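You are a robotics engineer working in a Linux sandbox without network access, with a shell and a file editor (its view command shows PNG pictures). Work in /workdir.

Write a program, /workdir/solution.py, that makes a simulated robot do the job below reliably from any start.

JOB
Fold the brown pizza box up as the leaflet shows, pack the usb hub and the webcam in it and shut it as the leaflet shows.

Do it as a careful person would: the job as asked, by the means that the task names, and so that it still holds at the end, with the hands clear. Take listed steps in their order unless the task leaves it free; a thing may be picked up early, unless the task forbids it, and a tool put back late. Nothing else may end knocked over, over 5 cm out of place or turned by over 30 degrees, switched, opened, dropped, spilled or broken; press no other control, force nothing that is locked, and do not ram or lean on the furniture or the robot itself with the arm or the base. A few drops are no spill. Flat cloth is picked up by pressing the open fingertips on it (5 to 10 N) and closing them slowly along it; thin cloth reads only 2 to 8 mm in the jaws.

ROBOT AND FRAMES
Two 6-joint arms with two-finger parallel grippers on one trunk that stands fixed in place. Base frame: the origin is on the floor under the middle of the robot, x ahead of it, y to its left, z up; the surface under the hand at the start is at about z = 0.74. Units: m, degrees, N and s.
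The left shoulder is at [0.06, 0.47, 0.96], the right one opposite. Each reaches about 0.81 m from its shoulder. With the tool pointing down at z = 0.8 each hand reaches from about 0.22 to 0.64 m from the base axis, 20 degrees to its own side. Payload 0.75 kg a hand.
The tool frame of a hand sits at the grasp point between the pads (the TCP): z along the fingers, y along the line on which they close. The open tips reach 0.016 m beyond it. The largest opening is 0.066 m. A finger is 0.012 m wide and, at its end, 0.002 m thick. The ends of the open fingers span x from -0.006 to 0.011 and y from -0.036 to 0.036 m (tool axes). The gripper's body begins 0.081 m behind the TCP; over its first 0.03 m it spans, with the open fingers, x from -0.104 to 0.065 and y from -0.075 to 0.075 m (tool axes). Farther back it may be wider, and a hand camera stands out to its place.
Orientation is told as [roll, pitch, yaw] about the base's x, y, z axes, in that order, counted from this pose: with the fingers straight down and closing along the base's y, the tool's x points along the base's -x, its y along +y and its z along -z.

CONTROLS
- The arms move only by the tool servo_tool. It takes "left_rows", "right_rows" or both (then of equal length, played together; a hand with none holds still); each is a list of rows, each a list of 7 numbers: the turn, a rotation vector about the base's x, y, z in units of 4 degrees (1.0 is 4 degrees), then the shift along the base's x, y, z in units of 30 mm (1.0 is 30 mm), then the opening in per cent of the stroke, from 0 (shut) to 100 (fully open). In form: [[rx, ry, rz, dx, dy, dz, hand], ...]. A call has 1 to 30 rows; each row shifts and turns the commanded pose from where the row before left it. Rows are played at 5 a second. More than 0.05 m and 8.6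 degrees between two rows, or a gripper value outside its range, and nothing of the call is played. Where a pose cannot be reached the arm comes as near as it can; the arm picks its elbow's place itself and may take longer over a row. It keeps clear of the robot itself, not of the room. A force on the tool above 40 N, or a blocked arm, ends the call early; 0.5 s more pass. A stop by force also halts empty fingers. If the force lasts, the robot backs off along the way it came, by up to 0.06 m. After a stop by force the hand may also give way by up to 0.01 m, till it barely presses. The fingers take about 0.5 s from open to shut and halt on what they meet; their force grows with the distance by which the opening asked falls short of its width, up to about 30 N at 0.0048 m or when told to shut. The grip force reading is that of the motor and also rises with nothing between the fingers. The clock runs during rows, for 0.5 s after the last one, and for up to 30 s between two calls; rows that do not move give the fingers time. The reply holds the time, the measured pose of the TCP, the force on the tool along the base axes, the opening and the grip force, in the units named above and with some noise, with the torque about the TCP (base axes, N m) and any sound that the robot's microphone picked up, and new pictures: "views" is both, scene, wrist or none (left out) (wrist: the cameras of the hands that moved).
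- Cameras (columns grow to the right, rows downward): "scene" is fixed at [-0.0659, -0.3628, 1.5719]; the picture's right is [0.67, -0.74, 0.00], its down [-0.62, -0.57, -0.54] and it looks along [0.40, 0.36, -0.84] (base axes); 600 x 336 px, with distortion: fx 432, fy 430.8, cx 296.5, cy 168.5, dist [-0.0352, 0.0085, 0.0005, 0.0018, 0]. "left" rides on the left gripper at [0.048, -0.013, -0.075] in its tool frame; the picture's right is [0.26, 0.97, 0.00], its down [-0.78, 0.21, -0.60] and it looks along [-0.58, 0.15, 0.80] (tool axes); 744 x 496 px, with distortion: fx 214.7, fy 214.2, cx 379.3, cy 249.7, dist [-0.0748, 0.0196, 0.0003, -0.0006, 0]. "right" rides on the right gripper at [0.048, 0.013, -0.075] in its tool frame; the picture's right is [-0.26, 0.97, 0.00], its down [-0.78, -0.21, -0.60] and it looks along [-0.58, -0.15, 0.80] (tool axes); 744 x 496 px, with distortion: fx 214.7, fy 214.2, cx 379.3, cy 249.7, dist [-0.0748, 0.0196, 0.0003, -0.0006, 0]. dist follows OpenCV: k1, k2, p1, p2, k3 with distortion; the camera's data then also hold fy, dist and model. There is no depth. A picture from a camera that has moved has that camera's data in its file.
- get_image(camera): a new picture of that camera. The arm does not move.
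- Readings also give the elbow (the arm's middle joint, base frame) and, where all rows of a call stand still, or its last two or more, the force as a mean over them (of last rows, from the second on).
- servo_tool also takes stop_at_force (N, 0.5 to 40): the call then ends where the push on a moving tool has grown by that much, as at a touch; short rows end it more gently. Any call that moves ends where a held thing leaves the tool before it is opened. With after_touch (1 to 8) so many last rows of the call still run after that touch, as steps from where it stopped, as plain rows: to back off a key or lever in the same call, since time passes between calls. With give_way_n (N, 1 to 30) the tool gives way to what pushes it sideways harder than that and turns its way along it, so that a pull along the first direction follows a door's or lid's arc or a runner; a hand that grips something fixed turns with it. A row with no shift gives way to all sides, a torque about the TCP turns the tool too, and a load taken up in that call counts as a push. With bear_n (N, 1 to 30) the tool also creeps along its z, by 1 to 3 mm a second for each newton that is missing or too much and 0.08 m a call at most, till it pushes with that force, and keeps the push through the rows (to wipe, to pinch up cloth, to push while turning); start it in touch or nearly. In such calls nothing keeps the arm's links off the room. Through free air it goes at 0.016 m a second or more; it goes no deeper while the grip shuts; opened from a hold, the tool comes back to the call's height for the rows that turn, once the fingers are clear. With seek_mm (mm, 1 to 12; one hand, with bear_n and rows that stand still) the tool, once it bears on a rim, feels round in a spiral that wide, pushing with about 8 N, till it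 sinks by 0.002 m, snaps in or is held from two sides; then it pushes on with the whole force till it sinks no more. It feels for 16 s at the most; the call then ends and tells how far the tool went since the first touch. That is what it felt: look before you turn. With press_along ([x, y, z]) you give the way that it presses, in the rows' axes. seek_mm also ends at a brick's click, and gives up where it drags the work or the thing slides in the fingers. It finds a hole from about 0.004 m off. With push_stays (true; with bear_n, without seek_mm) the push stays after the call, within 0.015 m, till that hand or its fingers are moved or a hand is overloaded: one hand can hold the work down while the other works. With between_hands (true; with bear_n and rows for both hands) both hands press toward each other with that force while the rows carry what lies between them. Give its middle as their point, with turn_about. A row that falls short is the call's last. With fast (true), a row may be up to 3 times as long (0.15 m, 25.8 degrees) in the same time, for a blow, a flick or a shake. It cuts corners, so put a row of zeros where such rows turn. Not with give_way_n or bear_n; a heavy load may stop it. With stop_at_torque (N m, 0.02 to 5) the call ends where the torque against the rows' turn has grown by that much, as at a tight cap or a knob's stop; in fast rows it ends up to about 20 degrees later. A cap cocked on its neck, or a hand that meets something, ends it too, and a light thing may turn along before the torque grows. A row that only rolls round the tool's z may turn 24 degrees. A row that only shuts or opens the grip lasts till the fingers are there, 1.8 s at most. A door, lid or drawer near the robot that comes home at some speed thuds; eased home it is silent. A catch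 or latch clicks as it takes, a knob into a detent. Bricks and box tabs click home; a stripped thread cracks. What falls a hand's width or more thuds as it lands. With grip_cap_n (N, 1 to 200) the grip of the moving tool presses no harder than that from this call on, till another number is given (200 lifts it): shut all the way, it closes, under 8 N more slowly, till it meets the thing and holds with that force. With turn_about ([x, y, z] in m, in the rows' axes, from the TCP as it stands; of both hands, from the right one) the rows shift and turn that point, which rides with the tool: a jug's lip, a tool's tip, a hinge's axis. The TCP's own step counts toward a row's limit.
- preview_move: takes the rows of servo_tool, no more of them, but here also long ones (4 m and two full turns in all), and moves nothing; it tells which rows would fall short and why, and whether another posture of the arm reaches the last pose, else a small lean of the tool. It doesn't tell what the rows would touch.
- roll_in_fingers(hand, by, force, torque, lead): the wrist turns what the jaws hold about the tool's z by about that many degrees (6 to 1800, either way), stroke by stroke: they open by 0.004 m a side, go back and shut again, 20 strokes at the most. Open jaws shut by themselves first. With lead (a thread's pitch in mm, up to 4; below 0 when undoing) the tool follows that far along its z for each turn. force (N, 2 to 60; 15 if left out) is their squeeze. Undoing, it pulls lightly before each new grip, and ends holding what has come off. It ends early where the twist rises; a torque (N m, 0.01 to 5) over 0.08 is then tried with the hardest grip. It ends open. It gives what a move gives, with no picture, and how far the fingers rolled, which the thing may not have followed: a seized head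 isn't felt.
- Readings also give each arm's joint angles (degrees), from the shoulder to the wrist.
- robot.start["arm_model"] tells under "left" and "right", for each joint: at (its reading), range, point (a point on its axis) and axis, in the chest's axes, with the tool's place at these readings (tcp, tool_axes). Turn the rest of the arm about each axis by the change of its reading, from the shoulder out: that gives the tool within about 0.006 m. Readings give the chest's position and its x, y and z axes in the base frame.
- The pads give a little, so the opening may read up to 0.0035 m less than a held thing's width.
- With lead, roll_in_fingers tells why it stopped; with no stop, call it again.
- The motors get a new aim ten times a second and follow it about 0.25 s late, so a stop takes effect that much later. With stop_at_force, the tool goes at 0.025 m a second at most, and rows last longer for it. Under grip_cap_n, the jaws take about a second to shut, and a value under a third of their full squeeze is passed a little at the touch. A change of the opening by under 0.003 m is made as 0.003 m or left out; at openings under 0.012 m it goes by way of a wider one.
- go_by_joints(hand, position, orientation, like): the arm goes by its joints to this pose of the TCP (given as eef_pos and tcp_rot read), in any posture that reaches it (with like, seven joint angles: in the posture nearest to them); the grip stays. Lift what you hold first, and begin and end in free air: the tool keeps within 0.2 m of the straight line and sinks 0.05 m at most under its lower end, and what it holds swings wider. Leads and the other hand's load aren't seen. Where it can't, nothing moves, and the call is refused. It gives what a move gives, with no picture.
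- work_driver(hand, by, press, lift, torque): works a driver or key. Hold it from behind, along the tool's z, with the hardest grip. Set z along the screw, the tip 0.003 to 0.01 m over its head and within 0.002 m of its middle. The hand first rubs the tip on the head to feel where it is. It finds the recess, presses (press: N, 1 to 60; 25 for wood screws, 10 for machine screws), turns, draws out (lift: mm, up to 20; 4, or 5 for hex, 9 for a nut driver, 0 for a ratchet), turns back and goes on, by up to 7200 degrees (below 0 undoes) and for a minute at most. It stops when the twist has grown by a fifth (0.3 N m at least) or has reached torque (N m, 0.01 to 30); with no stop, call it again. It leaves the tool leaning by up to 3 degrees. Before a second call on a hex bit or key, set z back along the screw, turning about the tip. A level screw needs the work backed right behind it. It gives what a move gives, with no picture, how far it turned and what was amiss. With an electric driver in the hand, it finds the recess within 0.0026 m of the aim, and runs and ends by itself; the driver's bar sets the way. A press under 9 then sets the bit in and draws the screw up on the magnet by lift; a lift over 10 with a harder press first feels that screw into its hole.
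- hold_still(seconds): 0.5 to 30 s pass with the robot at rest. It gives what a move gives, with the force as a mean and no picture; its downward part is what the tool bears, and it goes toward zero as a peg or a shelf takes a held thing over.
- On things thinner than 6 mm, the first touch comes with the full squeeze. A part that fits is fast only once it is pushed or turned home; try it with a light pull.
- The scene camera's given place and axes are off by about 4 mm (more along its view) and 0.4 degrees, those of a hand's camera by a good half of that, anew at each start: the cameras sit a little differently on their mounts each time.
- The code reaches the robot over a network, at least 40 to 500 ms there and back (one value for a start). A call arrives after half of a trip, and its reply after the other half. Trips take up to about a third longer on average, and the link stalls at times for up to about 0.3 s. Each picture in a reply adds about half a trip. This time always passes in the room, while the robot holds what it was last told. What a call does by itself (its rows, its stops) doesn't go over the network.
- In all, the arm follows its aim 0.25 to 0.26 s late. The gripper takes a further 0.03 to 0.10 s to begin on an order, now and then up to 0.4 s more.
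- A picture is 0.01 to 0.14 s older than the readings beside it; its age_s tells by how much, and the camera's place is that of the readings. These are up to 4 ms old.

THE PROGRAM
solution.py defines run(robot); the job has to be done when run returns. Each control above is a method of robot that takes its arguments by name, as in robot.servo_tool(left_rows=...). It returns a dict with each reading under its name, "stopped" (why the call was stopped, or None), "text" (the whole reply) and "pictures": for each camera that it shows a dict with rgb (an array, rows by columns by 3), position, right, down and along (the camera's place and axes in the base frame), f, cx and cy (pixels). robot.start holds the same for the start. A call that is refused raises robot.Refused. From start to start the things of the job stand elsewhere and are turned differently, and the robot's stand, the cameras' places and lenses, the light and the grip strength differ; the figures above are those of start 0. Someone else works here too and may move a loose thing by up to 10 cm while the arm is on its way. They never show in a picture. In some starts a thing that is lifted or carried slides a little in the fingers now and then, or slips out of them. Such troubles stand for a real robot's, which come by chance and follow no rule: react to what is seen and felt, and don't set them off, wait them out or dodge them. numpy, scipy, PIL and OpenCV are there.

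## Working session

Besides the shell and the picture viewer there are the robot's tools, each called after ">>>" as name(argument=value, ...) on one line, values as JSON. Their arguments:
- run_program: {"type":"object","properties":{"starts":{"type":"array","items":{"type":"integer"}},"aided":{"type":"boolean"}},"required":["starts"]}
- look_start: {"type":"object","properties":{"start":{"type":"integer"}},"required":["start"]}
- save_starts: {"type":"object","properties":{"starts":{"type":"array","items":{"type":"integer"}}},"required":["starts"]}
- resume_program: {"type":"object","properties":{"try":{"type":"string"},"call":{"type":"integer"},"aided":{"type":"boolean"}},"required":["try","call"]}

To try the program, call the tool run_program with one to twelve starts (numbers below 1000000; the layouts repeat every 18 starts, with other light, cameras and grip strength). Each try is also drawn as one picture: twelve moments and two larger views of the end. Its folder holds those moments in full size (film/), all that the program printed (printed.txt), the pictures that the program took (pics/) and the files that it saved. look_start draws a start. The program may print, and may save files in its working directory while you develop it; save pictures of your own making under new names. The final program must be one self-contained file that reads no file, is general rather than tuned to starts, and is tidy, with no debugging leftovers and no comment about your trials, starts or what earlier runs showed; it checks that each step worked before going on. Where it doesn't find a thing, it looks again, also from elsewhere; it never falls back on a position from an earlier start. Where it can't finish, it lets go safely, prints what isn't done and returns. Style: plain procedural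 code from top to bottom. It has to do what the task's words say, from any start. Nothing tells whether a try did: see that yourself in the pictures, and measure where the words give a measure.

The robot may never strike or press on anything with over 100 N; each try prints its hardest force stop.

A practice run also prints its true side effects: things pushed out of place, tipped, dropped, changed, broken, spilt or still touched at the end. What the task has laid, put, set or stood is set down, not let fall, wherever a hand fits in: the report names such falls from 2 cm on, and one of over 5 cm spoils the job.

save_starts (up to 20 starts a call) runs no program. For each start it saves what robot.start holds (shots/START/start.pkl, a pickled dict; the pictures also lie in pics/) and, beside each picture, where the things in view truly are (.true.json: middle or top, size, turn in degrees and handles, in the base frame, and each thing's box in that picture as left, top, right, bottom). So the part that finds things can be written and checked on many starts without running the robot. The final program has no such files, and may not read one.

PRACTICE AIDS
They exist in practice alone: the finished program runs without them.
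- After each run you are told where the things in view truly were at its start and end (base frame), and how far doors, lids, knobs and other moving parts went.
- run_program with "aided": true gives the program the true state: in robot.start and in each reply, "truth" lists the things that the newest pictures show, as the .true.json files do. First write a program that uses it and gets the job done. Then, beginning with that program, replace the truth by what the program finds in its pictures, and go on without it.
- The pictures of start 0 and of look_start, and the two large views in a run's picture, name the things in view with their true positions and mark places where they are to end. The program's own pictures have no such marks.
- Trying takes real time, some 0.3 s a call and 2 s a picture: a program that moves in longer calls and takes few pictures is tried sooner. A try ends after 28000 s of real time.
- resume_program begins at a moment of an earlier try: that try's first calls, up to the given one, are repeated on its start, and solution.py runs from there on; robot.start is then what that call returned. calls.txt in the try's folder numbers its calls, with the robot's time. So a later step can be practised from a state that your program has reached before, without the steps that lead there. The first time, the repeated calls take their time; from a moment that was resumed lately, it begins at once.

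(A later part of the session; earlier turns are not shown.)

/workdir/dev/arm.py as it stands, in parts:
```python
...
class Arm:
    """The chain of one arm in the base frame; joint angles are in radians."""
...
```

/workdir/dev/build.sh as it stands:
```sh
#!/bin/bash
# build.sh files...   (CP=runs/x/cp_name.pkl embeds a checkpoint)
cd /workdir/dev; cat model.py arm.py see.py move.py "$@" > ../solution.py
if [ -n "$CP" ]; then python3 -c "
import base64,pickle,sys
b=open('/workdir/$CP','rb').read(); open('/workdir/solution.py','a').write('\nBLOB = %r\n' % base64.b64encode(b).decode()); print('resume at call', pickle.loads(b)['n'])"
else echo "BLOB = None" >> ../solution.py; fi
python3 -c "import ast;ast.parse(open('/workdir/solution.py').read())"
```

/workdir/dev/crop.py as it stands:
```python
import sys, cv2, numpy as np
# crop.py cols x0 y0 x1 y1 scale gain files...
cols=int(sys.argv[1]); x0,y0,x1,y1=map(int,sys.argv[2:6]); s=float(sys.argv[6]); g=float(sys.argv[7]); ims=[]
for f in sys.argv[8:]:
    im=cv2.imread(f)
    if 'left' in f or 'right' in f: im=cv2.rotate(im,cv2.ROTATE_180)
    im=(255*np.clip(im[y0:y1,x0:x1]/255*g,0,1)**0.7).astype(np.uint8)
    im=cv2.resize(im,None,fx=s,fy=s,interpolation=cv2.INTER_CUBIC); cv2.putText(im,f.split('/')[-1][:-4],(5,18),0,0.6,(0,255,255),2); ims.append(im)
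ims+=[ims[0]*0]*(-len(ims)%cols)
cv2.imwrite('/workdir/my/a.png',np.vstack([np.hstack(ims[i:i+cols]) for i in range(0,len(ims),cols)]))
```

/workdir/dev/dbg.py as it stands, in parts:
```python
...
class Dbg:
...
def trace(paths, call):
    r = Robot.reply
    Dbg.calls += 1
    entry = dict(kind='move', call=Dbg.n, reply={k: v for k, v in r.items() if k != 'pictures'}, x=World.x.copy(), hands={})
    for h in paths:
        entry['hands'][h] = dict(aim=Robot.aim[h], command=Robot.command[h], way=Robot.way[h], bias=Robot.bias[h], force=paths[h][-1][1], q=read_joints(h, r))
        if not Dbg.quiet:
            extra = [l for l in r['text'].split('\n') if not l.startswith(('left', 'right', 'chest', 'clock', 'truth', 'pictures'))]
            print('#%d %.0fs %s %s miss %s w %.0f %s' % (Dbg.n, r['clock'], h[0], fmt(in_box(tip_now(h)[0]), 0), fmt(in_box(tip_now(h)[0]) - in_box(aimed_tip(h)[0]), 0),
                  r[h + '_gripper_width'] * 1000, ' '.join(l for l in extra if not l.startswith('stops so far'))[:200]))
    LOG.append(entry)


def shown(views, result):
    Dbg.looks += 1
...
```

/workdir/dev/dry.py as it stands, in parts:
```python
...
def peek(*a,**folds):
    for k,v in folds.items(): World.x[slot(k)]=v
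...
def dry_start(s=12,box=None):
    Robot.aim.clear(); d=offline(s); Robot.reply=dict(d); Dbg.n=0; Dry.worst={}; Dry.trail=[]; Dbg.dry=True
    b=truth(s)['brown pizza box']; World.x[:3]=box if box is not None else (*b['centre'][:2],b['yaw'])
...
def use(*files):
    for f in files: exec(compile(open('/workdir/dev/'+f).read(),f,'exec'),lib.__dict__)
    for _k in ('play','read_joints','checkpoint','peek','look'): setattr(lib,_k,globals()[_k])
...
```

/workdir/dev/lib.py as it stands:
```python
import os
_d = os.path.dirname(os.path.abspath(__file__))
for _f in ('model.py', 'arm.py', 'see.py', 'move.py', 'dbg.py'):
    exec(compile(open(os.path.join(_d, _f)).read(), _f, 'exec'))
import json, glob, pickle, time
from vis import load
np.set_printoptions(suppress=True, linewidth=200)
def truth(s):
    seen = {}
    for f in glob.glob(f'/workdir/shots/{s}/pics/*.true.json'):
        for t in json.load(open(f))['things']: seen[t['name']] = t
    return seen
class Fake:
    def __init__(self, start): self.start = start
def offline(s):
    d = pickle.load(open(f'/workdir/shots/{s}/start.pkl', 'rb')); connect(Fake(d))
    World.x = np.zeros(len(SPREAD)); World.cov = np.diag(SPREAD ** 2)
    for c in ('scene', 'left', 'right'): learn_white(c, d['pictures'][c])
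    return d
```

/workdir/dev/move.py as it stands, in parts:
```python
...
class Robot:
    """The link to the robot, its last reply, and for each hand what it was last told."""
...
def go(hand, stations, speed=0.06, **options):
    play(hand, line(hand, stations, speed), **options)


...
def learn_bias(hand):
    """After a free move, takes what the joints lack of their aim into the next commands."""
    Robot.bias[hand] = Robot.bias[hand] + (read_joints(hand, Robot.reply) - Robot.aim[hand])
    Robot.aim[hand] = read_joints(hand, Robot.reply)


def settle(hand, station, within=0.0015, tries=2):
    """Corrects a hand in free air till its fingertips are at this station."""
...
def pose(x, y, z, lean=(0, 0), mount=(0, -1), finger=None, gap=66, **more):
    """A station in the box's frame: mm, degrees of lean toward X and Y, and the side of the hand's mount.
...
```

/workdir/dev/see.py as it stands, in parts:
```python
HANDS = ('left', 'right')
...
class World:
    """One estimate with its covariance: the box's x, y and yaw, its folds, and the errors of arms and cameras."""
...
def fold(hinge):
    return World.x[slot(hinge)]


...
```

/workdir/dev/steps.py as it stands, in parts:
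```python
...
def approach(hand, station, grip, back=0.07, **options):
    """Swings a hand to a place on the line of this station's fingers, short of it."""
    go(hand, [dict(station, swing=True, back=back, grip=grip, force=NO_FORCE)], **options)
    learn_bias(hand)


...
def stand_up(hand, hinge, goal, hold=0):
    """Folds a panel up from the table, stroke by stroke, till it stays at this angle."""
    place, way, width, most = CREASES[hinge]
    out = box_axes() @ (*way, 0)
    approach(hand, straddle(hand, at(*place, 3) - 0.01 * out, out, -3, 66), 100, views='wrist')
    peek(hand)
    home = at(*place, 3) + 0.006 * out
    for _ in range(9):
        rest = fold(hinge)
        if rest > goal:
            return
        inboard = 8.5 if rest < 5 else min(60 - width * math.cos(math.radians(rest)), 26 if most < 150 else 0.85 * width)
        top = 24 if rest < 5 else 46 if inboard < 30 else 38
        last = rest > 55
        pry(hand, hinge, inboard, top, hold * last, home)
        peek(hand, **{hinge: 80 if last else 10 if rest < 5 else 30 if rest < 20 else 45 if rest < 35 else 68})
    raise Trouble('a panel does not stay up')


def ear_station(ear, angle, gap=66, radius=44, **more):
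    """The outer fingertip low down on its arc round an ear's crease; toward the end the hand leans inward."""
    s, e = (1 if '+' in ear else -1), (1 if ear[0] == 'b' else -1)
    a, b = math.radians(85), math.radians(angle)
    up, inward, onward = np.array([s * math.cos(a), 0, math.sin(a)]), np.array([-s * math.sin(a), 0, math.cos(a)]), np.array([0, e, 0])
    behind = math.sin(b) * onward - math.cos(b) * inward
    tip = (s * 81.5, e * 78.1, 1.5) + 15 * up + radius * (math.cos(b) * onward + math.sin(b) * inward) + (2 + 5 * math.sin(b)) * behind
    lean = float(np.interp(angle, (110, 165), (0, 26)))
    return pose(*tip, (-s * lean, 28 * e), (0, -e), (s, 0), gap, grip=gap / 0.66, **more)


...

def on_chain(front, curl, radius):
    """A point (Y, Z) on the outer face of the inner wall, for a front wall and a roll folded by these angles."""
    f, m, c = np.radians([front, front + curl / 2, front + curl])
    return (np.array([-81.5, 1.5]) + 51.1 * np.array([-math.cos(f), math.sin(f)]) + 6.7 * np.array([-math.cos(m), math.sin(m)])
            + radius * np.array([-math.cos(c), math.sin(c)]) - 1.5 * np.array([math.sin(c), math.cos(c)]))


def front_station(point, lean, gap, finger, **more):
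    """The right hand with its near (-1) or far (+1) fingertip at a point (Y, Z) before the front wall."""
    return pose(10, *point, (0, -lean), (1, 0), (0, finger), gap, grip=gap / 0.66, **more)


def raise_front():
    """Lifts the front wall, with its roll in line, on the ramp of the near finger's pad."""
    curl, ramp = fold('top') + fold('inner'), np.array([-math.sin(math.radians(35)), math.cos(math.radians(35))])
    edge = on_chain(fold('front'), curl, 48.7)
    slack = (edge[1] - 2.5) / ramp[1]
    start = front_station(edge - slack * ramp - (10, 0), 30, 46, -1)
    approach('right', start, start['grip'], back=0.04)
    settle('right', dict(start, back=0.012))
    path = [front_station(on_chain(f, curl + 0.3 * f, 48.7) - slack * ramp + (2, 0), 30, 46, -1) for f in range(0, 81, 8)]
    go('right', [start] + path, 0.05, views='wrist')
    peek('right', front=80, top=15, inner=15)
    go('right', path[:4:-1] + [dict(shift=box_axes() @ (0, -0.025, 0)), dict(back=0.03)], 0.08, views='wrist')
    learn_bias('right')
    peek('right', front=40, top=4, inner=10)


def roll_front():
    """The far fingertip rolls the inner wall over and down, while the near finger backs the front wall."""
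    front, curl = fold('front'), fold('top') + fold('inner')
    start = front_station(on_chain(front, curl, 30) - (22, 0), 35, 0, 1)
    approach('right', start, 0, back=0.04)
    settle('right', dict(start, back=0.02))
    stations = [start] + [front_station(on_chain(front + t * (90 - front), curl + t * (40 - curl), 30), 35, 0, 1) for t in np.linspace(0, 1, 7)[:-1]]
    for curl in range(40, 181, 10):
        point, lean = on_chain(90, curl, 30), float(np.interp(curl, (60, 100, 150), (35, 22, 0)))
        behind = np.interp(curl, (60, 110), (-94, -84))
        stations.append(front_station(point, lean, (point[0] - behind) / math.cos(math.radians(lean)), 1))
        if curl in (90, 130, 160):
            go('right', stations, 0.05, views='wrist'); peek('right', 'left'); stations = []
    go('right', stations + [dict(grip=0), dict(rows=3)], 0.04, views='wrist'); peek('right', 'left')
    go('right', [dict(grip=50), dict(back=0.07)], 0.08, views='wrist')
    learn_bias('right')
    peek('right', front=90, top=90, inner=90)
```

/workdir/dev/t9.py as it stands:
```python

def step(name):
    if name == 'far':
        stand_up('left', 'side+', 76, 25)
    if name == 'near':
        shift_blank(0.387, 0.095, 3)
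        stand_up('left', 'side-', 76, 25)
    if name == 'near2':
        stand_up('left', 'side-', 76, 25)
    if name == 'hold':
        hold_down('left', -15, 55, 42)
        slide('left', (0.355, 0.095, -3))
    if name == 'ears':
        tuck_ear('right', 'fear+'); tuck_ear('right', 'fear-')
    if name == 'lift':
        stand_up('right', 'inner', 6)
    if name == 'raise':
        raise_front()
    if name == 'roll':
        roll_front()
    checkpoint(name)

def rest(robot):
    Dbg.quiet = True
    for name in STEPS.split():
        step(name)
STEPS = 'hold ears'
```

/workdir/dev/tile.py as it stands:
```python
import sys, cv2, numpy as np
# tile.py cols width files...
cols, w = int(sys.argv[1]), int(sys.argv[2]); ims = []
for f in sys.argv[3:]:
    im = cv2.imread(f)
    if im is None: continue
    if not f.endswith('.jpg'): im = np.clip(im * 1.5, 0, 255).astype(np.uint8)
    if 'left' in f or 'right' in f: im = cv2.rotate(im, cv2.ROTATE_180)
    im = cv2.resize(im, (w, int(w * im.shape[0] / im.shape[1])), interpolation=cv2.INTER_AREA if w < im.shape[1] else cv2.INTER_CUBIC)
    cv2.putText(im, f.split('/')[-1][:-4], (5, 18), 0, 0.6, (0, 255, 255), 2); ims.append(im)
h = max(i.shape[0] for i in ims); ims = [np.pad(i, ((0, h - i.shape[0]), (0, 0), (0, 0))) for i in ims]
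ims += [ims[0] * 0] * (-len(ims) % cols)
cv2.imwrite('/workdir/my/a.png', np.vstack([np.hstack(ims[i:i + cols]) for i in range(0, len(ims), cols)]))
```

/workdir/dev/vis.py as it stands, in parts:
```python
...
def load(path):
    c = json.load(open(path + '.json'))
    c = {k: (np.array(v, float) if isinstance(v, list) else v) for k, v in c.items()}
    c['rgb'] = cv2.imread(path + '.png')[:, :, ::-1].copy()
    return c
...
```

```bash
cd /workdir/dev; sed -i "s/^STEPS = .*/STEPS = 'lift raise roll'/" t9.py; cat > tmp.py <<'E'
from dry import *
import sys, base64
use('steps.py','t9.py')
class L:
    def hold_still(self, seconds): return Robot.reply
st=pickle.load(open('/workdir/'+sys.argv[1],'rb'))
dry_start(12,st['world']['x'][:3]); Robot.link=L(); Robot.arms={h: Arm(st['start'], h) for h in HANDS}
World.x=st['world']['x'].copy()
for k,v in st['robot'].items(): setattr(Robot,k,v)
lib.press_for=lambda h,f:f*0.7
import io,contextlib
o=io.StringIO()
with contextlib.redirect_stdout(o):
    try: lib.rest(None)
    except Trouble as e: print('TROUBLE',e); import traceback; print(traceback.format_exc()[-700:])
print('\n'.join(l for l in o.getvalue().split('\n') if not l.startswith('     ')))
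E
cat > r.sh <<'E'
#!/bin/bash
# r.sh run call 'steps'
cd /workdir/dev; sed -i "s/^STEPS = .*/STEPS = '$3'/" t9.py; C=$(cd ..; ls runs/$1_*/cp_$2.pkl); python3 tmp.py $C; CP=$C ./build.sh dbg.py tb.py steps.py t9.py
E
chmod +x r.sh; ./r.sh 032 ears 'lift raise roll'
```

```text
lift     hands 92 table 69 platform 59 leaflet 85 body-box 28 bend 32 elbow 48 limit 8 calls 7
raise    hands 74 table 58 platform 109 leaflet 78 body-box 74 bend 27 elbow 75 limit 31 calls 11
roll     hands 52 table 95 platform 119 leaflet 93 body-box 29 bend 30 elbow 46 limit 11 calls 18

resume at call 71
```

>>> resume_program(try="032_start12", call=71, aided=true)

```text
start 12: the program ran to its end; ended at 330 s after 22 calls; force stops 0; side effects: kit is still touched; kit front is still touched; kit roll is still touched; kit inner is still touched; picture: runs/033_start12/film.png
truly, at the start (base frame, m): brown pizza box middle [0.358, 0.087, 0.741], turned -5.0 degrees; usb hub middle [0.35, -0.286, 0.748], turned -26.0 degrees; brown pizza box inside top [0.358, 0.088, 0.743], turned -5.0 degrees; webcam middle [0.286, -0.18, 0.749], turned -42.0 degrees; brown pizza box front wall middle [0.349, -0.02, 0.741], turned to -0.0 degrees (shut 90.0, open 0.0); brown pizza box left side middle [0.251, 0.096, 0.741], turned to -0.0 degrees (shut 90.0, open 0.0); brown pizza box wall top middle [0.346, -0.049, 0.741], turned to -0.0 degrees (shut 90.0, open 0.0); brown pizza box right side middle [0.465, 0.077, 0.741], turned to -0.0 degrees (shut 90.0, open 0.0); brown pizza box left front ear middle [0.242, -0.011, 0.741], turned to -0.0 degrees (shut 90.0, open 0.0); brown pizza box inner wall middle [0.344, -0.077, 0.741], turned to -0.0 degrees (shut 90.0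, open 0.0); brown pizza box back wall middle [0.368, 0.194, 0.741], turned to -0.0 degrees (shut 90.0, open 0.0); brown pizza box right front ear middle [0.455, -0.03, 0.741], turned to -0.0 degrees (shut 90.0, open 0.0); brown pizza box left back ear middle [0.261, 0.202, 0.741], turned to 0.0 degrees (shut 90.0, open 0.0); brown pizza box right back ear middle [0.474, 0.184, 0.741], turned to 0.0 degrees (shut 90.0, open 0.0); hard disk middle [0.405, -0.398, 0.789], turned -90.0 degrees; leaflet middle [0.625, 0.015, 0.873], turned -89.0 degrees
truly, at the end (base frame, m): brown pizza box middle [0.359, 0.09, 0.741], turned -2.0 degrees; usb hub middle [0.35, -0.286, 0.748], turned -26.0 degrees; brown pizza box inside top [0.359, 0.091, 0.743], turned -2.0 degrees; webcam middle [0.286, -0.18, 0.749], turned -42.0 degrees; brown pizza box inner wall middle [0.352, -0.075, 0.744], turned to 5.8 degrees (shut 90.0, open 0.0); brown pizza box wall top middle [0.353, -0.046, 0.741], turned to 0.8 degrees (shut 90.0, open 0.0); brown pizza box back wall middle [0.363, 0.197, 0.741], turned to 0.2 degrees (shut 90.0, open 0.0); brown pizza box front wall middle [0.354, -0.018, 0.741], turned to -0.1 degrees (shut 90.0, open 0.0); brown pizza box left back ear middle [0.269, 0.199, 0.764], turned to -14.7 degrees (shut 90.0, open 0.0); brown pizza box left side middle [0.271, 0.093, 0.766], turned to 76.2 degrees (shut 90.0, open 0.0); brown pizza box right front ear middle [0.413, 0.007, 0.773], turned to 87.0 degrees (shut 90.0, open 0.0); brown pizza box left front ear middle [0.296, 0.015, 0.773], turned to 92.0 degrees (shut 90.0, open 0.0); brown pizza box right back ear middle [0.45, 0.193, 0.766], turned to 0.6 degrees (shut 90.0, open 0.0); brown pizza box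 right side middle [0.445, 0.086, 0.767], turned to 77.7 degrees (shut 90.0, open 0.0); brown pizza box lid middle [0.368, 0.299, 0.742], turned to -0.2 degrees (shut 90.0, open 0.0); brown pizza box left lid wing middle [0.271, 0.306, 0.742], turned to 0.1 degrees (shut 90.0, open 0.0)
truly, parts that move: brown pizza box front wall turns from 90 (shut) to 0 (open) degrees: -0 at the start, -0.3 to 0.2 on the way, -0.1 at the end; brown pizza box left side turns from 90 (shut) to 0 (open) degrees: -0 at the start, -0 to 81.6 on the way, 76.2 at the end; brown pizza box wall top turns from 90 (shut) to 0 (open) degrees: -0 at the start, -0.1 to 10.1 on the way, 0.8 at the end; brown pizza box right side turns from 90 (shut) to 0 (open) degrees: -0 at the start, -0 to 83.3 on the way, 77.7 at the end; brown pizza box left front ear turns from 90 (shut) to 0 (open) degrees: -0 at the start, -14.8 to 170.7 on the way, 92 at the end; brown pizza box inner wall turns from 90 (shut) to 0 (open) degrees: -0 at the start, -0.1 to 23.5 on the way, 5.8 at the end; brown pizza box back wall turns from 90 (shut) to 0 (open) degrees: -0 at the start, -0 to 0.2 on the way, 0.2 at the end; brown pizza box right front ear turns from 90 (shut) to 0 (open) degrees: -0 at the start, -0 to 163.2 on the way, 87 at the end
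  #72 look 37 r 83/291 box (359 89 -3) T  side+ 78 fear+ 87 side- 76 fear- 92 bear- -15
     landed 7.4 of 8.5
     felt 22 press 10
     meet 56.2 opening 51.3
  #78 look 38 r 71/268 box (359 89 -3) T  inner 3 side+ 78 fear+ 87 side- 76 fear- 92 bear- -15
     landed 7.1 of 8.5
     felt 24 press 8
     meet 55.6 opening 51.3
  #84 look 39 r 71/271 box (359 89 -3) T  inner 4 side+ 78 fear+ 87 side- 76 fear- 92 bear- -15
     landed 6.3 of 8.5
     felt 21 press 10
     meet 54.6 opening 50.8
  #90 look 40 r 71/271 box (359 90 -3) T  inner 6 side+ 78 fear+ 87 side- 76 fear- 92 bear- -15
     landed 9.9 of 11.5
     felt 21 press 11
     meet 58.0 opening 53.6
TROUBLE the right hand cannot reach [ 0.352 -0.064  0.757]
```

```bash
cd /workdir/dev; ./r.sh 033 90 'raise roll'
```

```text
raise    hands 78 table 58 platform 109 leaflet 78 body-box 79 bend 27 elbow 76 limit 32 calls 4
roll     hands 50 table 95 platform 119 leaflet 92 body-box 29 bend 30 elbow 45 limit 10 calls 11

resume at call 90
```

>>> resume_program(try="033_start12", call=90, aided=true)

```text
start 12: the program ran to its end; ended at 358 s after 17 calls; force stops 0; side effects: kit is still touched; kit inner is still touched; picture: runs/034_start12/film.png
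truly, at the start (base frame, m): brown pizza box middle [0.358, 0.087, 0.741], turned -5.0 degrees; usb hub middle [0.35, -0.286, 0.748], turned -26.0 degrees; brown pizza box inside top [0.358, 0.088, 0.743], turned -5.0 degrees; webcam middle [0.286, -0.18, 0.749], turned -42.0 degrees; brown pizza box front wall middle [0.349, -0.02, 0.741], turned to -0.0 degrees (shut 90.0, open 0.0); brown pizza box left side middle [0.251, 0.096, 0.741], turned to -0.0 degrees (shut 90.0, open 0.0); brown pizza box wall top middle [0.346, -0.049, 0.741], turned to -0.0 degrees (shut 90.0, open 0.0); brown pizza box right side middle [0.465, 0.077, 0.741], turned to -0.0 degrees (shut 90.0, open 0.0); brown pizza box left front ear middle [0.242, -0.011, 0.741], turned to -0.0 degrees (shut 90.0, open 0.0); brown pizza box inner wall middle [0.344, -0.077, 0.741], turned to -0.0 degrees (shut 90.0, open 0.0); brown pizza box back wall middle [0.368, 0.194, 0.741], turned to -0.0 degrees (shut 90.0, open 0.0); brown pizza box right front ear middle [0.455, -0.03, 0.741], turned to -0.0 degrees (shut 90.0, open 0.0); brown pizza box left back ear middle [0.261, 0.202, 0.741], turned to 0.0 degrees (shut 90.0, open 0.0); brown pizza box right back ear middle [0.474, 0.184, 0.741], turned to 0.0 degrees (shut 90.0, open 0.0); hard disk middle [0.405, -0.398, 0.789], turned -90.0 degrees; leaflet middle [0.625, 0.015, 0.873], turned -89.0 degrees
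truly, at the end (base frame, m): brown pizza box middle [0.359, 0.09, 0.741], turned -2.0 degrees; usb hub middle [0.35, -0.286, 0.748], turned -26.0 degrees; brown pizza box inside top [0.359, 0.092, 0.743], turned -2.0 degrees; webcam middle [0.286, -0.18, 0.749], turned -42.0 degrees; brown pizza box inner wall middle [0.356, 0.012, 0.813], turned to 28.8 degrees (shut 90.0, open 0.0); brown pizza box back wall middle [0.363, 0.198, 0.742], turned to 0.2 degrees (shut 90.0, open 0.0); brown pizza box wall top middle [0.356, -0.008, 0.793], turned to 39.5 degrees (shut 90.0, open 0.0); brown pizza box front wall middle [0.356, 0.0, 0.766], turned to 69.7 degrees (shut 90.0, open 0.0); brown pizza box left back ear middle [0.271, 0.2, 0.765], turned to -14.7 degrees (shut 90.0, open 0.0); brown pizza box right front ear middle [0.411, 0.009, 0.77], turned to 87.1 degrees (shut 90.0, open 0.0); brown pizza box left side middle [0.274, 0.094, 0.767], turned to 81.2 degrees (shut 90.0, open 0.0); brown pizza box left front ear middle [0.3, 0.015, 0.771], turned to 91.3 degrees (shut 90.0, open 0.0); brown pizza box right back ear middle [0.447, 0.194, 0.767], turned to 0.6 degrees (shut 90.0, open 0.0); brown pizza box right side middle [0.443, 0.087, 0.767], turned to 83.9 degrees (shut 90.0, open 0.0); brown pizza box lid middle [0.367, 0.3, 0.742], turned to -0.2 degrees (shut 90.0, open 0.0); brown pizza box left lid wing middle [0.271, 0.306, 0.742], turned to 0.1 degrees (shut 90.0, open 0.0)
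truly, parts that move: brown pizza box front wall turns from 90 (shut) to 0 (open) degrees: -0 at the start, -0.3 to 94.1 on the way, 69.7 at the end; brown pizza box left side turns from 90 (shut) to 0 (open) degrees: -0 at the start, -0 to 82.3 on the way, 81.2 at the end; brown pizza box wall top turns from 90 (shut) to 0 (open) degrees: -0 at the start, -0.1 to 58.2 on the way, 39.5 at the end; brown pizza box right side turns from 90 (shut) to 0 (open) degrees: -0 at the start, -0 to 83.9 on the way, 83.9 at the end; brown pizza box left front ear turns from 90 (shut) to 0 (open) degrees: -0 at the start, -0 to 124.5 on the way, 91.3 at the end; brown pizza box inner wall turns from 90 (shut) to 0 (open) degrees: -0 at the start, -0.1 to 47.5 on the way, 28.8 at the end; brown pizza box back wall turns from 90 (shut) to 0 (open) degrees: -0 at the start, -0 to 0.2 on the way, 0.2 at the end; brown pizza box right front ear turns from 90 (shut) to 0 (open) degrees: -0 at the start, -0 to 124.4 on the way, 87.1 at the end
  #94 look 41 r 139/416 box (359 90 -3) T  front 84 top 8 inner 15 side+ 78 fear+ 88 side- 76 fear- 92 bear- -15
  #95 look 42 r 167/514 box (359 89 -2) T  front 41 inner 8 side+ 78 fear+ 87 side- 76 fear- 92 bear- -15
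== checkpoint raise at call 95
  #100 look 43 rl 148/840 box (360 90 -3) T  front 94 top 47 inner 23 side+ 78 fear+ 111 side- 78 fear- 112 bear- -15
  #102 look 44 rl 95/779 box (360 90 -2) T  front 93 top 44 inner 42 side+ 81 fear+ 112 side- 81 fear- 114 bear- -15
  #104 look 45 rl 79/783 box (360 90 -2) T  front 93 top 42 inner 47 side+ 82 fear+ 116 side- 82 fear- 116 bear- -15
  #106 look 46 rl 85/774 box (360 90 -2) T  front 94 top 58 inner 27 side+ 82 fear+ 124 side- 82 fear- 124 bear- -15
  #107 look 47 r 88/236 box (360 91 -2) T  front 70 top 40 inner 29 side+ 84 fear+ 87 side- 81 fear- 91 bear- -15
== checkpoint roll at call 107
```

```bash
cd /workdir/dev; python3 rd.py 034 91 110 | grep -v look | cut -c1-110; cd ../runs/034_start12; python3 ../../dev/tile.py 3 620 v043_left.jpg v044_left.jpg v046_left.jpg v043_right.jpg v044_right.jpg v046_right.jpg
```

```text
91 327s r (13 -195 51) miss (3 1 2) lean (-0 -31) w 46 gf 0 F (7 5 -4) cmd (0 0 0) 
92 328s r (7 -181 23) miss (-3 1 -2) lean (0 -30) w 46 gf 0 F (-4 -5 4) cmd (0 0 0) 
93 329s r (11 -183 23) miss (1 -1 -2) lean (-0 -30) w 46 gf 0 F (-2 -1 -2) cmd (0 0 0) 
94 334s r (13 -55 112) miss (3 -4 -1) lean (-0 -29) w 46 gf 0 F (-7 -10 1) cmd (0 0 0) 
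95 338s r (12 -169 118) miss (2 -0 3) lean (-0 -30) w 46 gf 0 F (6 7 -3) cmd (0 0 0) 
96 340s r (10 -189 97) miss (-0 1 2) lean (-0 -35) w 0 gf 26 F (7 5 -5) cmd (0 0 0) 
97 341s r (8 -179 76) miss (-2 -1 -3) lean (0 -35) w 0 gf 26 F (-4 -5 2) cmd (0 0 0) 
98 342s r (9 -177 78) miss (-1 1 -1) lean (0 -35) w 0 gf 26 F (-4 -3 -1) cmd (0 0 0) 
99 348s r (14 -67 55) miss (4 1 6) lean (-1 -26) w 45 gf 2 F (-6 -6 8) cmd (0 0 0) 
101 350s r (13 -63 55) miss (3 5 20) lean (-1 -10) w 33 gf 0 F (-9 -12 20) cmd (0 0 0) 
103 353s r (14 -64 57) miss (4 10 30) lean (-2 -3) w 24 gf 10 F (-4 -3 18) cmd (0 0 0) 
105 355s r (16 -67 57) miss (6 11 35) lean (-3 -3) w 0 gf 23 F (2 7 21) cmd (0 0 0) 
107 358s r (15 -86 84) miss (5 -7 -9) lean (-0 1) w 33 gf 0 F (0 0 -4) cmd (0 0 0) 
```

View /workdir/my/a.png

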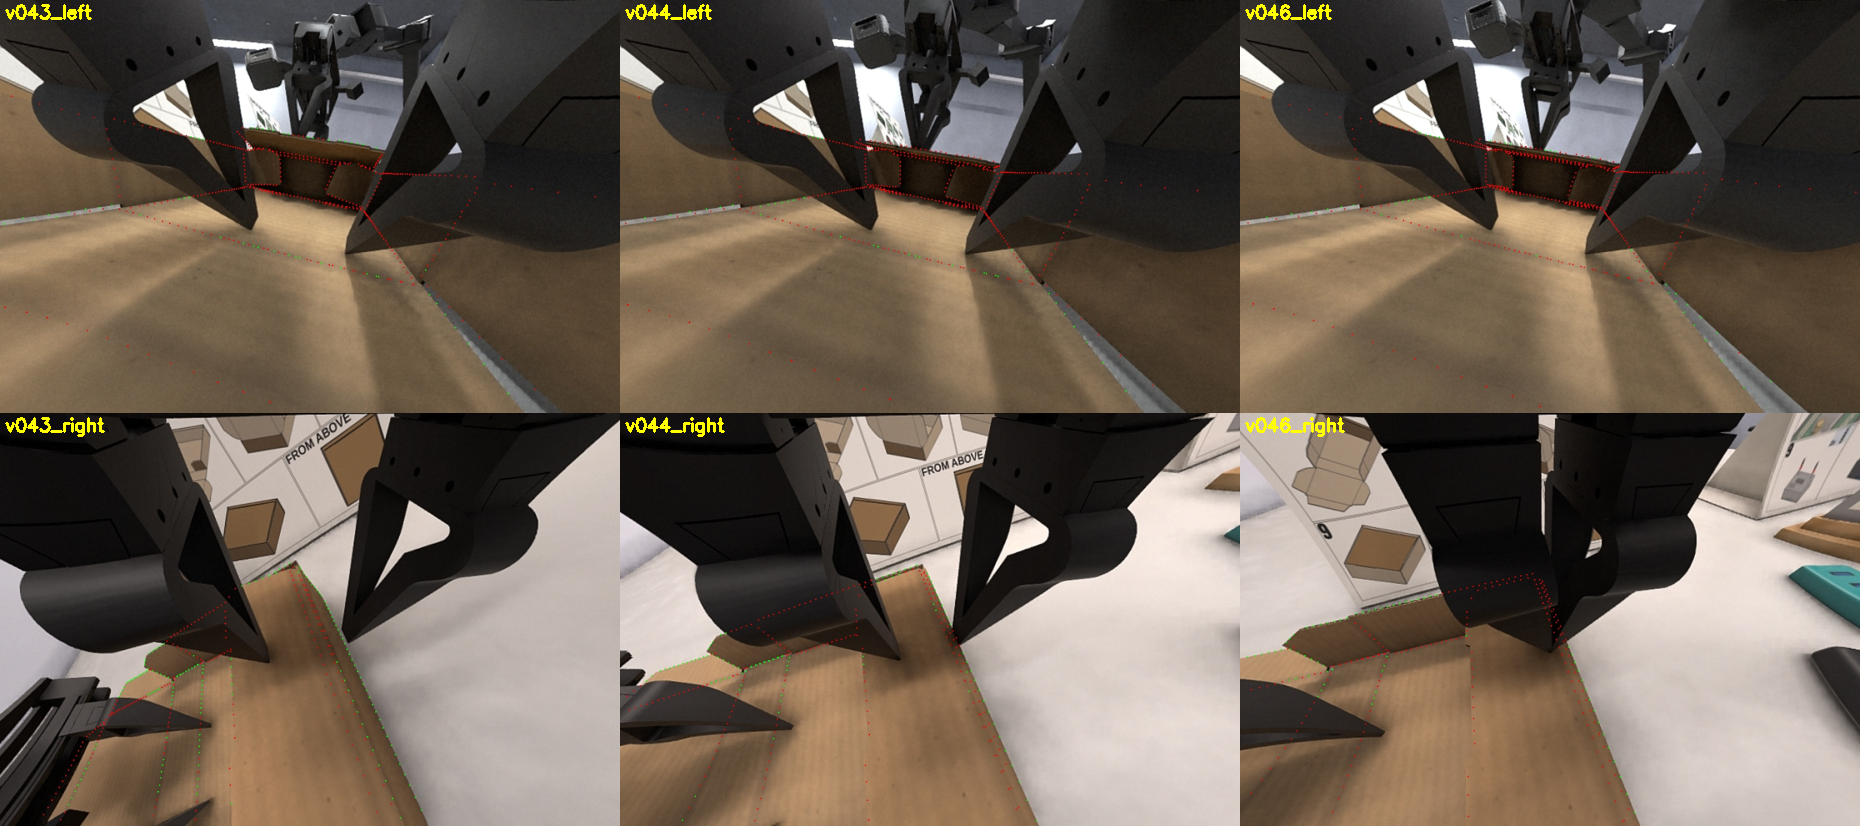

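```bash
cd /workdir/dev; python3 - <<'E'
s=open('steps.py').read()
a=s.index('def ear_station'); b=s.index('def on_chain')
new='''def ear_station(ear, angle, radius=44, **more):
    """The outer fingertip low down on its arc round an ear's crease."""
    s, e = (1 if '+' in ear else -1), (1 if ear[0] == 'b' else -1)
    a, b = math.radians(85), math.radians(angle)
    up, inward, onward = np.array([s * math.cos(a), 0, math.sin(a)]), np.array([-s * math.sin(a), 0, math.cos(a)]), np.array([0, e, 0])
    behind = math.sin(b) * onward - math.cos(b) * inward
    tip = (s * 81.5, e * 78.1, 1.5) + 15 * up + radius * (math.cos(b) * onward + math.sin(b) * inward) + (2 + 5 * math.sin(b)) * behind
    return pose(*tip, (0, 28 * e), (0, -e), (s, 0), **more)


def tuck_ear(hand, ear, most=126):
    """Pushes an ear round its crease and beyond square, for it springs back."""
    start = fold(ear) - 18
    approach(hand, ear_station(ear, start), 100, back=0.06, views='wrist')
    peek(hand)
    arc = [ear_station(ear, angle) for angle in [*np.arange(start, most, 11), most]]
    go(hand, arc + [dict(rows=2)], 0.06, views='wrist'); peek(hand)
    go(hand, [ear_station(ear, angle) for angle in range(most - 15, 45, -15)] + [dict(back=0.06)], 0.08, views='wrist')
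    learn_bias(hand)
    peek(hand, **{ear: 68})


'''
s=s[:a]+new+s[b:]
s=s.replace("top = 24 if rest < 5 else","top = (33 if hinge == 'inner' else 24) if rest < 5 else")
a=s.index('def roll_front')
s=s[:a]+'''def roll_station(curl, front):
    """The far fingertip on the inner wall, and from a curl of 60 degrees on the near one behind the front wall."""
    point, lean = on_chain(front, curl, 30), float(np.interp(curl, (60, 100, 150), (35, 22, 0)))
    behind = np.interp(curl, (50, 85, 130), (-96, -86, -84))
    return front_station(point, lean, (point[0] - behind) / math.cos(math.radians(lean)), 1)


def roll_front():
    """The far fingertip rolls the inner wall over and down, while the near finger backs the front wall."""
    front, curl = fold('front'), fold('top') + fold('inner')
    start = front_station(on_chain(front, curl, 30) - (22, 0), 35, 0, 1)
    approach('right', start, 0, back=0.04)
    stations = [start] + [front_station(on_chain(front + t * (86 - front), curl + t * (40 - curl), 30), 35, 0, 1) for t in np.linspace(0, 1, 7)[:-1]]
    for curl in range(40, 181, 10):
        stations.append(roll_station(curl, np.interp(curl, (110, 150), (85, 90))))
        if curl in (60, 80, 100, 130, 160):
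            go('right', stations, 0.05, views='wrist'); peek('right', 'left'); stations = []
    go('right', stations + [dict(grip=0), dict(rows=3)], 0.04, views='wrist'); peek('right', 'left')
    go('right', [dict(grip=50), dict(back=0.07)], 0.08, views='wrist')
    learn_bias('right')
    peek('right', front=90, top=90, inner=90)
'''
s=s.replace("""    approach('right', start, start['grip'], back=0.04)
    settle('right', dict(start, back=0.012))
""","""    approach('right', start, start['grip'], back=0.03)
""")
open('steps.py','w').write(s)
s=open('t9.py').read().replace("stand_up('right', 'inner', 6)","stand_up('right', 'inner', 4)"); open('t9.py','w').write(s)
s=open('dbg.py').read()
s=s.replace("""if not l.startswith('stops so far'))[:200]))
""","""if not l.startswith('stops so far'))[:200]))
    for l in r['text'].split('\\n'):
        if 'sound' in l or 'click' in l or 'thud' in l: print('   #%d' % Dbg.n, l[:150])
""")
open('dbg.py','w').write(s)
E
./r.sh 032 hold 'ears lift raise roll'
```

```text
ears     hands 47 table 61 platform 31 leaflet 50 body-box 46 bend 21 elbow 78 limit 23 calls 6
TROUBLE the right hand cannot reach [ 0.355 -0.067  0.756]
File "steps.py", line 175, in stand_up
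    pry(hand, hinge, inboard, top, hold * last, home)
    ~~~^^^^^^^^^^^^^^^^^^^^^^^^^^^^^^^^^^^^^^^^^^^^^^
  File "steps.py", line 143, in pry
    go(hand, [station(tilt, opening(hand)) for tilt in np.linspace(0, top, 7)] + [dict(rows=2)], 0.12)
    ~~^^^^^^^^^^^^^^^^^^^^^^^^^^^^^^^^^^^^^^^^^^^^^^^^^^^^^^^^^^^^^^^^^^^^^^^^^^^^^^^^^^^^^^^^^^^^^^^^
  File "move.py", line 133, in go
    play(hand, line(hand, stations, speed), **options)
  File "move.py", line 126, in line
    raise Trouble('the %s hand cannot reach %s' % (hand, np.round(to_tip, 3)))
lib.Trouble: the right hand cannot reach [ 0.355 -0.067  0.756]


resume at call 61
```

>>> resume_program(try="032_start12", call=61, aided=true)

```text
start 12: the program ran to its end; ended at 276 s after 11 calls; force stops 0; side effects: kit is still touched; kit roll is still touched; picture: runs/035_start12/film.png
truly, at the start (base frame, m): brown pizza box middle [0.358, 0.087, 0.741], turned -5.0 degrees; usb hub middle [0.35, -0.286, 0.748], turned -26.0 degrees; brown pizza box inside top [0.358, 0.088, 0.743], turned -5.0 degrees; webcam middle [0.286, -0.18, 0.749], turned -42.0 degrees; brown pizza box front wall middle [0.349, -0.02, 0.741], turned to -0.0 degrees (shut 90.0, open 0.0); brown pizza box left side middle [0.251, 0.096, 0.741], turned to -0.0 degrees (shut 90.0, open 0.0); brown pizza box wall top middle [0.346, -0.049, 0.741], turned to -0.0 degrees (shut 90.0, open 0.0); brown pizza box right side middle [0.465, 0.077, 0.741], turned to -0.0 degrees (shut 90.0, open 0.0); brown pizza box left front ear middle [0.242, -0.011, 0.741], turned to -0.0 degrees (shut 90.0, open 0.0); brown pizza box inner wall middle [0.344, -0.077, 0.741], turned to -0.0 degrees (shut 90.0, open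 0.0); brown pizza box back wall middle [0.368, 0.194, 0.741], turned to -0.0 degrees (shut 90.0, open 0.0); brown pizza box right front ear middle [0.455, -0.03, 0.741], turned to -0.0 degrees (shut 90.0, open 0.0); brown pizza box left back ear middle [0.261, 0.202, 0.741], turned to 0.0 degrees (shut 90.0, open 0.0); brown pizza box right back ear middle [0.474, 0.184, 0.741], turned to 0.0 degrees (shut 90.0, open 0.0); hard disk middle [0.405, -0.398, 0.789], turned -90.0 degrees; leaflet middle [0.625, 0.015, 0.873], turned -89.0 degrees
truly, at the end (base frame, m): brown pizza box middle [0.359, 0.089, 0.741], turned -2.0 degrees; usb hub middle [0.35, -0.286, 0.748], turned -26.0 degrees; brown pizza box inside top [0.359, 0.091, 0.743], turned -2.0 degrees; webcam middle [0.286, -0.18, 0.749], turned -42.0 degrees; brown pizza box inner wall middle [0.352, -0.075, 0.741], turned to 0.2 degrees (shut 90.0, open 0.0); brown pizza box wall top middle [0.354, -0.047, 0.741], turned to -0.1 degrees (shut 90.0, open 0.0); brown pizza box back wall middle [0.363, 0.196, 0.741], turned to 0.1 degrees (shut 90.0, open 0.0); brown pizza box front wall middle [0.355, -0.018, 0.741], turned to -0.1 degrees (shut 90.0, open 0.0); brown pizza box left back ear middle [0.269, 0.199, 0.765], turned to -14.8 degrees (shut 90.0, open 0.0); brown pizza box right front ear middle [0.419, -0.004, 0.773], turned to 64.0 degrees (shut 90.0, open 0.0); brown pizza box left side middle [0.272, 0.093, 0.766], turned to 76.7 degrees (shut 90.0, open 0.0); brown pizza box left front ear middle [0.294, 0.002, 0.773], turned to 66.7 degrees (shut 90.0, open 0.0); brown pizza box right back ear middle [0.452, 0.192, 0.766], turned to 0.6 degrees (shut 90.0, open 0.0); brown pizza box right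 side middle [0.448, 0.085, 0.766], turned to 73.9 degrees (shut 90.0, open 0.0); brown pizza box lid middle [0.368, 0.298, 0.742], turned to -0.1 degrees (shut 90.0, open 0.0); brown pizza box left lid wing middle [0.271, 0.305, 0.742], turned to 0.1 degrees (shut 90.0, open 0.0)
truly, parts that move: brown pizza box front wall turns from 90 (shut) to 0 (open) degrees: -0 at the start, -0.1 to 0.2 on the way, -0.1 at the end; brown pizza box left side turns from 90 (shut) to 0 (open) degrees: -0 at the start, -0 to 80.9 on the way, 76.7 at the end; brown pizza box wall top turns from 90 (shut) to 0 (open) degrees: -0 at the start, -0.1 to -0 on the way, -0.1 at the end; brown pizza box right side turns from 90 (shut) to 0 (open) degrees: -0 at the start, -0 to 82.6 on the way, 73.9 at the end; brown pizza box left front ear turns from 90 (shut) to 0 (open) degrees: -0 at the start, -14.8 to 128.6 on the way, 66.7 at the end; brown pizza box inner wall turns from 90 (shut) to 0 (open) degrees: -0 at the start, -0.1 to 0.2 on the way, 0.2 at the end; brown pizza box back wall turns from 90 (shut) to 0 (open) degrees: -0 at the start, -0 to 0.2 on the way, 0.1 at the end; brown pizza box right front ear turns from 90 (shut) to 0 (open) degrees: -0 at the start, -0 to 123.5 on the way, 64 at the end
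  #62 look 27 r 201/645 box (360 88 -2) T  side+ 83 side- 80 fear- -15 bear- -15
  #63 look 28 r 110/567 box (360 88 -2) T  side+ 82 fear+ 124 side- 80 fear- -15 bear- -15
  #64 look 29 r 215/620 box (360 88 -2) T  side+ 81 fear+ 64 side- 80 fear- -15 bear- -15
  #65 look 30 r 241/649 box (360 88 -3) T  side+ 81 fear+ 64 side- 80 fear- -15 bear- -15
  #66 look 31 r 142/543 box (360 88 -2) T  side+ 79 fear+ 106 side- 78 fear- 129 bear- -15
  #67 look 32 r 220/599 box (359 88 -2) T  side+ 74 fear+ 64 side- 77 fear- 67 bear- -15
== checkpoint ears at call 67
  #68 look 33 r 74/296 box (360 89 -3) T  side+ 74 fear+ 64 side- 77 fear- 67 bear- -15
     landed 8.4 of 8.5
     felt 17 press 13
     meet 57.2 opening 51.0
TROUBLE the right hand cannot reach [ 0.353 -0.067  0.757]
```

```bash
cd /workdir/dev; python3 - <<'E'
s=open('steps.py').read()
s=s.replace("return pose(*tip, (0, 28 * e), (0, -e), (s, 0), **more)","gap = float(np.interp(angle, (0, 80), (66, 28)))\n    return pose(*tip, (0, 28 * e), (0, -e), (s, 0), gap, grip=gap / 0.66, **more)")
s=s.replace("(33 if hinge == 'inner' else 24)","(27 if hinge == 'inner' else 24)")
s=s.replace("most=126","most=130")
open('steps.py','w').write(s)
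s=open('t9.py').read().replace("stand_up('right', 'inner', 4)","stand_up('right', 'inner', 2)"); open('t9.py','w').write(s)
E
./r.sh 032 hold 'ears lift raise roll'
```

```text
ears     hands 44 table 61 platform 31 leaflet 50 body-box 40 bend 21 elbow 73 limit 21 calls 6
lift     hands 82 table 64 platform 73 leaflet 81 body-box 25 bend 33 elbow 41 limit 5 [r(-0 -155 14)(59 65 41 -14 98 61)] calls 13
raise    hands 75 table 58 platform 111 leaflet 76 body-box 75 bend 27 elbow 75 limit 31 calls 16
roll     hands 52 table 98 platform 122 leaflet 90 body-box 34 bend 30 elbow 45 limit 11 calls 24

resume at call 61
```

>>> resume_program(try="032_start12", call=61, aided=true)

```text
start 12: the program ran to its end; ended at 313 s after 30 calls; force stops 0; side effects: kit is still touched; kit inner is still touched; picture: runs/036_start12/film.png
truly, at the start (base frame, m): brown pizza box middle [0.358, 0.087, 0.741], turned -5.0 degrees; usb hub middle [0.35, -0.286, 0.748], turned -26.0 degrees; brown pizza box inside top [0.358, 0.088, 0.743], turned -5.0 degrees; webcam middle [0.286, -0.18, 0.749], turned -42.0 degrees; brown pizza box front wall middle [0.349, -0.02, 0.741], turned to -0.0 degrees (shut 90.0, open 0.0); brown pizza box left side middle [0.251, 0.096, 0.741], turned to -0.0 degrees (shut 90.0, open 0.0); brown pizza box wall top middle [0.346, -0.049, 0.741], turned to -0.0 degrees (shut 90.0, open 0.0); brown pizza box right side middle [0.465, 0.077, 0.741], turned to -0.0 degrees (shut 90.0, open 0.0); brown pizza box left front ear middle [0.242, -0.011, 0.741], turned to -0.0 degrees (shut 90.0, open 0.0); brown pizza box inner wall middle [0.344, -0.077, 0.741], turned to -0.0 degrees (shut 90.0, open 0.0); brown pizza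 box back wall middle [0.368, 0.194, 0.741], turned to -0.0 degrees (shut 90.0, open 0.0); brown pizza box right front ear middle [0.455, -0.03, 0.741], turned to -0.0 degrees (shut 90.0, open 0.0); brown pizza box left back ear middle [0.261, 0.202, 0.741], turned to 0.0 degrees (shut 90.0, open 0.0); brown pizza box right back ear middle [0.474, 0.184, 0.741], turned to 0.0 degrees (shut 90.0, open 0.0); hard disk middle [0.405, -0.398, 0.789], turned -90.0 degrees; leaflet middle [0.625, 0.015, 0.873], turned -89.0 degrees
truly, at the end (base frame, m): brown pizza box middle [0.359, 0.09, 0.741], turned -2.0 degrees; usb hub middle [0.35, -0.286, 0.748], turned -26.0 degrees; brown pizza box inside top [0.359, 0.091, 0.743], turned -2.0 degrees; webcam middle [0.286, -0.18, 0.749], turned -42.0 degrees; brown pizza box inner wall middle [0.356, 0.017, 0.815], turned to 19.9 degrees (shut 90.0, open 0.0); brown pizza box back wall middle [0.363, 0.197, 0.741], turned to 0.2 degrees (shut 90.0, open 0.0); brown pizza box wall top middle [0.355, -0.002, 0.794], turned to 38.6 degrees (shut 90.0, open 0.0); brown pizza box front wall middle [0.355, 0.002, 0.767], turned to 76.9 degrees (shut 90.0, open 0.0); brown pizza box left back ear middle [0.271, 0.199, 0.766], turned to -14.7 degrees (shut 90.0, open 0.0); brown pizza box right front ear middle [0.41, 0.008, 0.77], turned to 87.6 degrees (shut 90.0, open 0.0); brown pizza box left side middle [0.274, 0.093, 0.767], turned to 82.2 degrees (shut 90.0, open 0.0); brown pizza box left front ear middle [0.3, 0.012, 0.771], turned to 87.1 degrees (shut 90.0, open 0.0); brown pizza box right back ear middle [0.447, 0.193, 0.767], turned to 0.6 degrees (shut 90.0, open 0.0); brown pizza box right side middle [0.443, 0.086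, 0.767], turned to 84.4 degrees (shut 90.0, open 0.0); brown pizza box lid middle [0.368, 0.299, 0.742], turned to -0.2 degrees (shut 90.0, open 0.0); brown pizza box left lid wing middle [0.271, 0.306, 0.742], turned to 0.1 degrees (shut 90.0, open 0.0)
truly, parts that move: brown pizza box front wall turns from 90 (shut) to 0 (open) degrees: -0 at the start, -0.2 to 96.6 on the way, 76.9 at the end; brown pizza box left side turns from 90 (shut) to 0 (open) degrees: -0 at the start, -0 to 82.2 on the way, 82.2 at the end; brown pizza box wall top turns from 90 (shut) to 0 (open) degrees: -0 at the start, -0.1 to 54 on the way, 38.6 at the end; brown pizza box right side turns from 90 (shut) to 0 (open) degrees: -0 at the start, -0 to 84.4 on the way, 84.4 at the end; brown pizza box left front ear turns from 90 (shut) to 0 (open) degrees: -0 at the start, -14.7 to 128.7 on the way, 87.1 at the end; brown pizza box inner wall turns from 90 (shut) to 0 (open) degrees: -0 at the start, -0.1 to 34.5 on the way, 19.9 at the end; brown pizza box back wall turns from 90 (shut) to 0 (open) degrees: -0 at the start, -0 to 0.2 on the way, 0.2 at the end; brown pizza box right front ear turns from 90 (shut) to 0 (open) degrees: -0 at the start, -0 to 129 on the way, 87.6 at the end
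  #62 look 27 r 199/644 box (360 88 -2) T  side+ 83 side- 80 fear- -15 bear- -15
  #63 look 28 r 72/536 box (361 88 -2) T  side+ 82 fear+ 129 side- 80 fear- -15 bear- -15
  #64 look 29 r 194/617 box (360 88 -2) T  side+ 80 fear+ 66 side- 80 fear- -15 bear- -15
  #65 look 30 r 237/649 box (359 88 -3) T  side+ 80 fear+ 66 side- 80 fear- -15 bear- -15
  #66 look 31 r 63/509 box (359 88 -2) T  side+ 80 fear+ 66 side- 78 fear- 129 bear- -15
  #67 look 32 r 149/595 box (359 88 -2) T  side+ 80 fear+ 66 side- 78 fear- 66 bear- -15
== checkpoint ears at call 67
  #68 look 33 r 74/283 box (360 89 -3) T  side+ 80 fear+ 66 side- 78 fear- 66 bear- -15
     landed 9.1 of 8.5
     felt 20 press 11
     meet 57.9 opening 50.2
  #74 look 34 r 65/271 box (360 89 -3) T  inner 5 side+ 80 fear+ 66 side- 78 fear- 66 bear- -15
== checkpoint lift at call 74
  #76 look 35 r 147/422 box (360 89 -3) T  front 83 top 9 inner 15 side+ 72 fear+ 87 side- 73 fear- 87 bear- -15
  #77 look 36 r 163/500 box (359 89 -2) T  front 40 inner 8 side+ 72 fear+ 67 side- 73 fear- 68 bear- -15
== checkpoint raise at call 77
  #80 look 37 rl 162/801 box (360 89 -3) T  front 95 top 13 inner 18 side+ 71 fear+ 106 side- 73 fear- 107 bear- -15
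  #82 look 38 rl 176/837 box (360 89 -3) T  front 96 top 30 inner 20 side+ 72 fear+ 110 side- 73 fear- 110 bear- -15
  #84 look 39 rl 155/844 box (360 89 -3) T  front 96 top 40 inner 24 side+ 74 fear+ 116 side- 74 fear- 116 bear- -15
  #86 look 40 rl 134/817 box (360 89 -2) T  front 97 top 43 inner 28 side+ 75 fear+ 122 side- 76 fear- 120 bear- -15
  #88 look 41 rl 122/757 box (360 89 -2) T  front 96 top 45 inner 30 side+ 76 fear+ 122 side- 77 fear- 121 bear- -15
  #90 look 42 rl 97/761 box (360 89 -2) T  front 84 top 54 inner 34 side+ 78 fear+ 109 side- 78 fear- 108 bear- -15
  #91 look 43 r 87/271 box (359 88 -2) T  front 77 top 39 inner 20 side+ 84 fear+ 88 side- 82 fear- 87 bear- -15
== checkpoint roll at call 91
```

```bash
cd /workdir/dev; python3 rd.py 036 75 110 | grep -v look | cut -c1-110; cd ../runs/036_start12; python3 ../../dev/crop.py 3 200 130 560 400 1.7 1.6 v037_right.jpg v038_right.jpg v040_right.jpg v037_left.jpg v038_left.jpg v040_left.jpg
```

```text
75 284s r (12 -187 43) miss (2 4 3) lean (-0 -31) w 46 gf 0 F (6 5 -5) cmd (0 0 0) 
76 289s r (11 -57 110) miss (1 -5 -4) lean (0 -29) w 46 gf 1 F (-6 -10 1) cmd (0 0 0) 
77 293s r (10 -169 113) miss (0 -0 -1) lean (-0 -30) w 46 gf 0 F (7 6 -3) cmd (0 0 0) 
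78 295s r (10 -190 95) miss (-0 1 2) lean (0 -35) w 0 gf 26 F (6 6 -4) cmd (0 0 0) 
79 300s r (11 -79 67) miss (1 -2 2) lean (-0 -35) w 40 gf 0 F (-5 -8 6) cmd (0 0 0) 
81 302s r (11 -72 61) miss (1 -1 3) lean (-1 -29) w 40 gf 1 F (-7 -8 7) cmd (0 0 0) 
83 304s r (11 -67 58) miss (1 1 9) lean (-1 -23) w 37 gf 0 F (-7 -10 12) cmd (0 0 0) 
85 306s r (10 -63 59) miss (0 5 23) lean (-1 -10) w 30 gf 0 F (-10 -17 24) cmd (0 0 0) 
87 308s r (10 -59 61) miss (0 14 34) lean (-3 -4) w 22 gf 1 F (4 12 20) cmd (0 0 0) 
89 310s r (10 -59 61) miss (0 19 38) lean (-3 -4) w 0 gf 23 F (6 15 21) cmd (0 0 0) 
91 312s r (10 -83 84) miss (0 -4 -8) lean (-0 1) w 33 gf 0 F (0 1 -4) cmd (0 0 0) 
```

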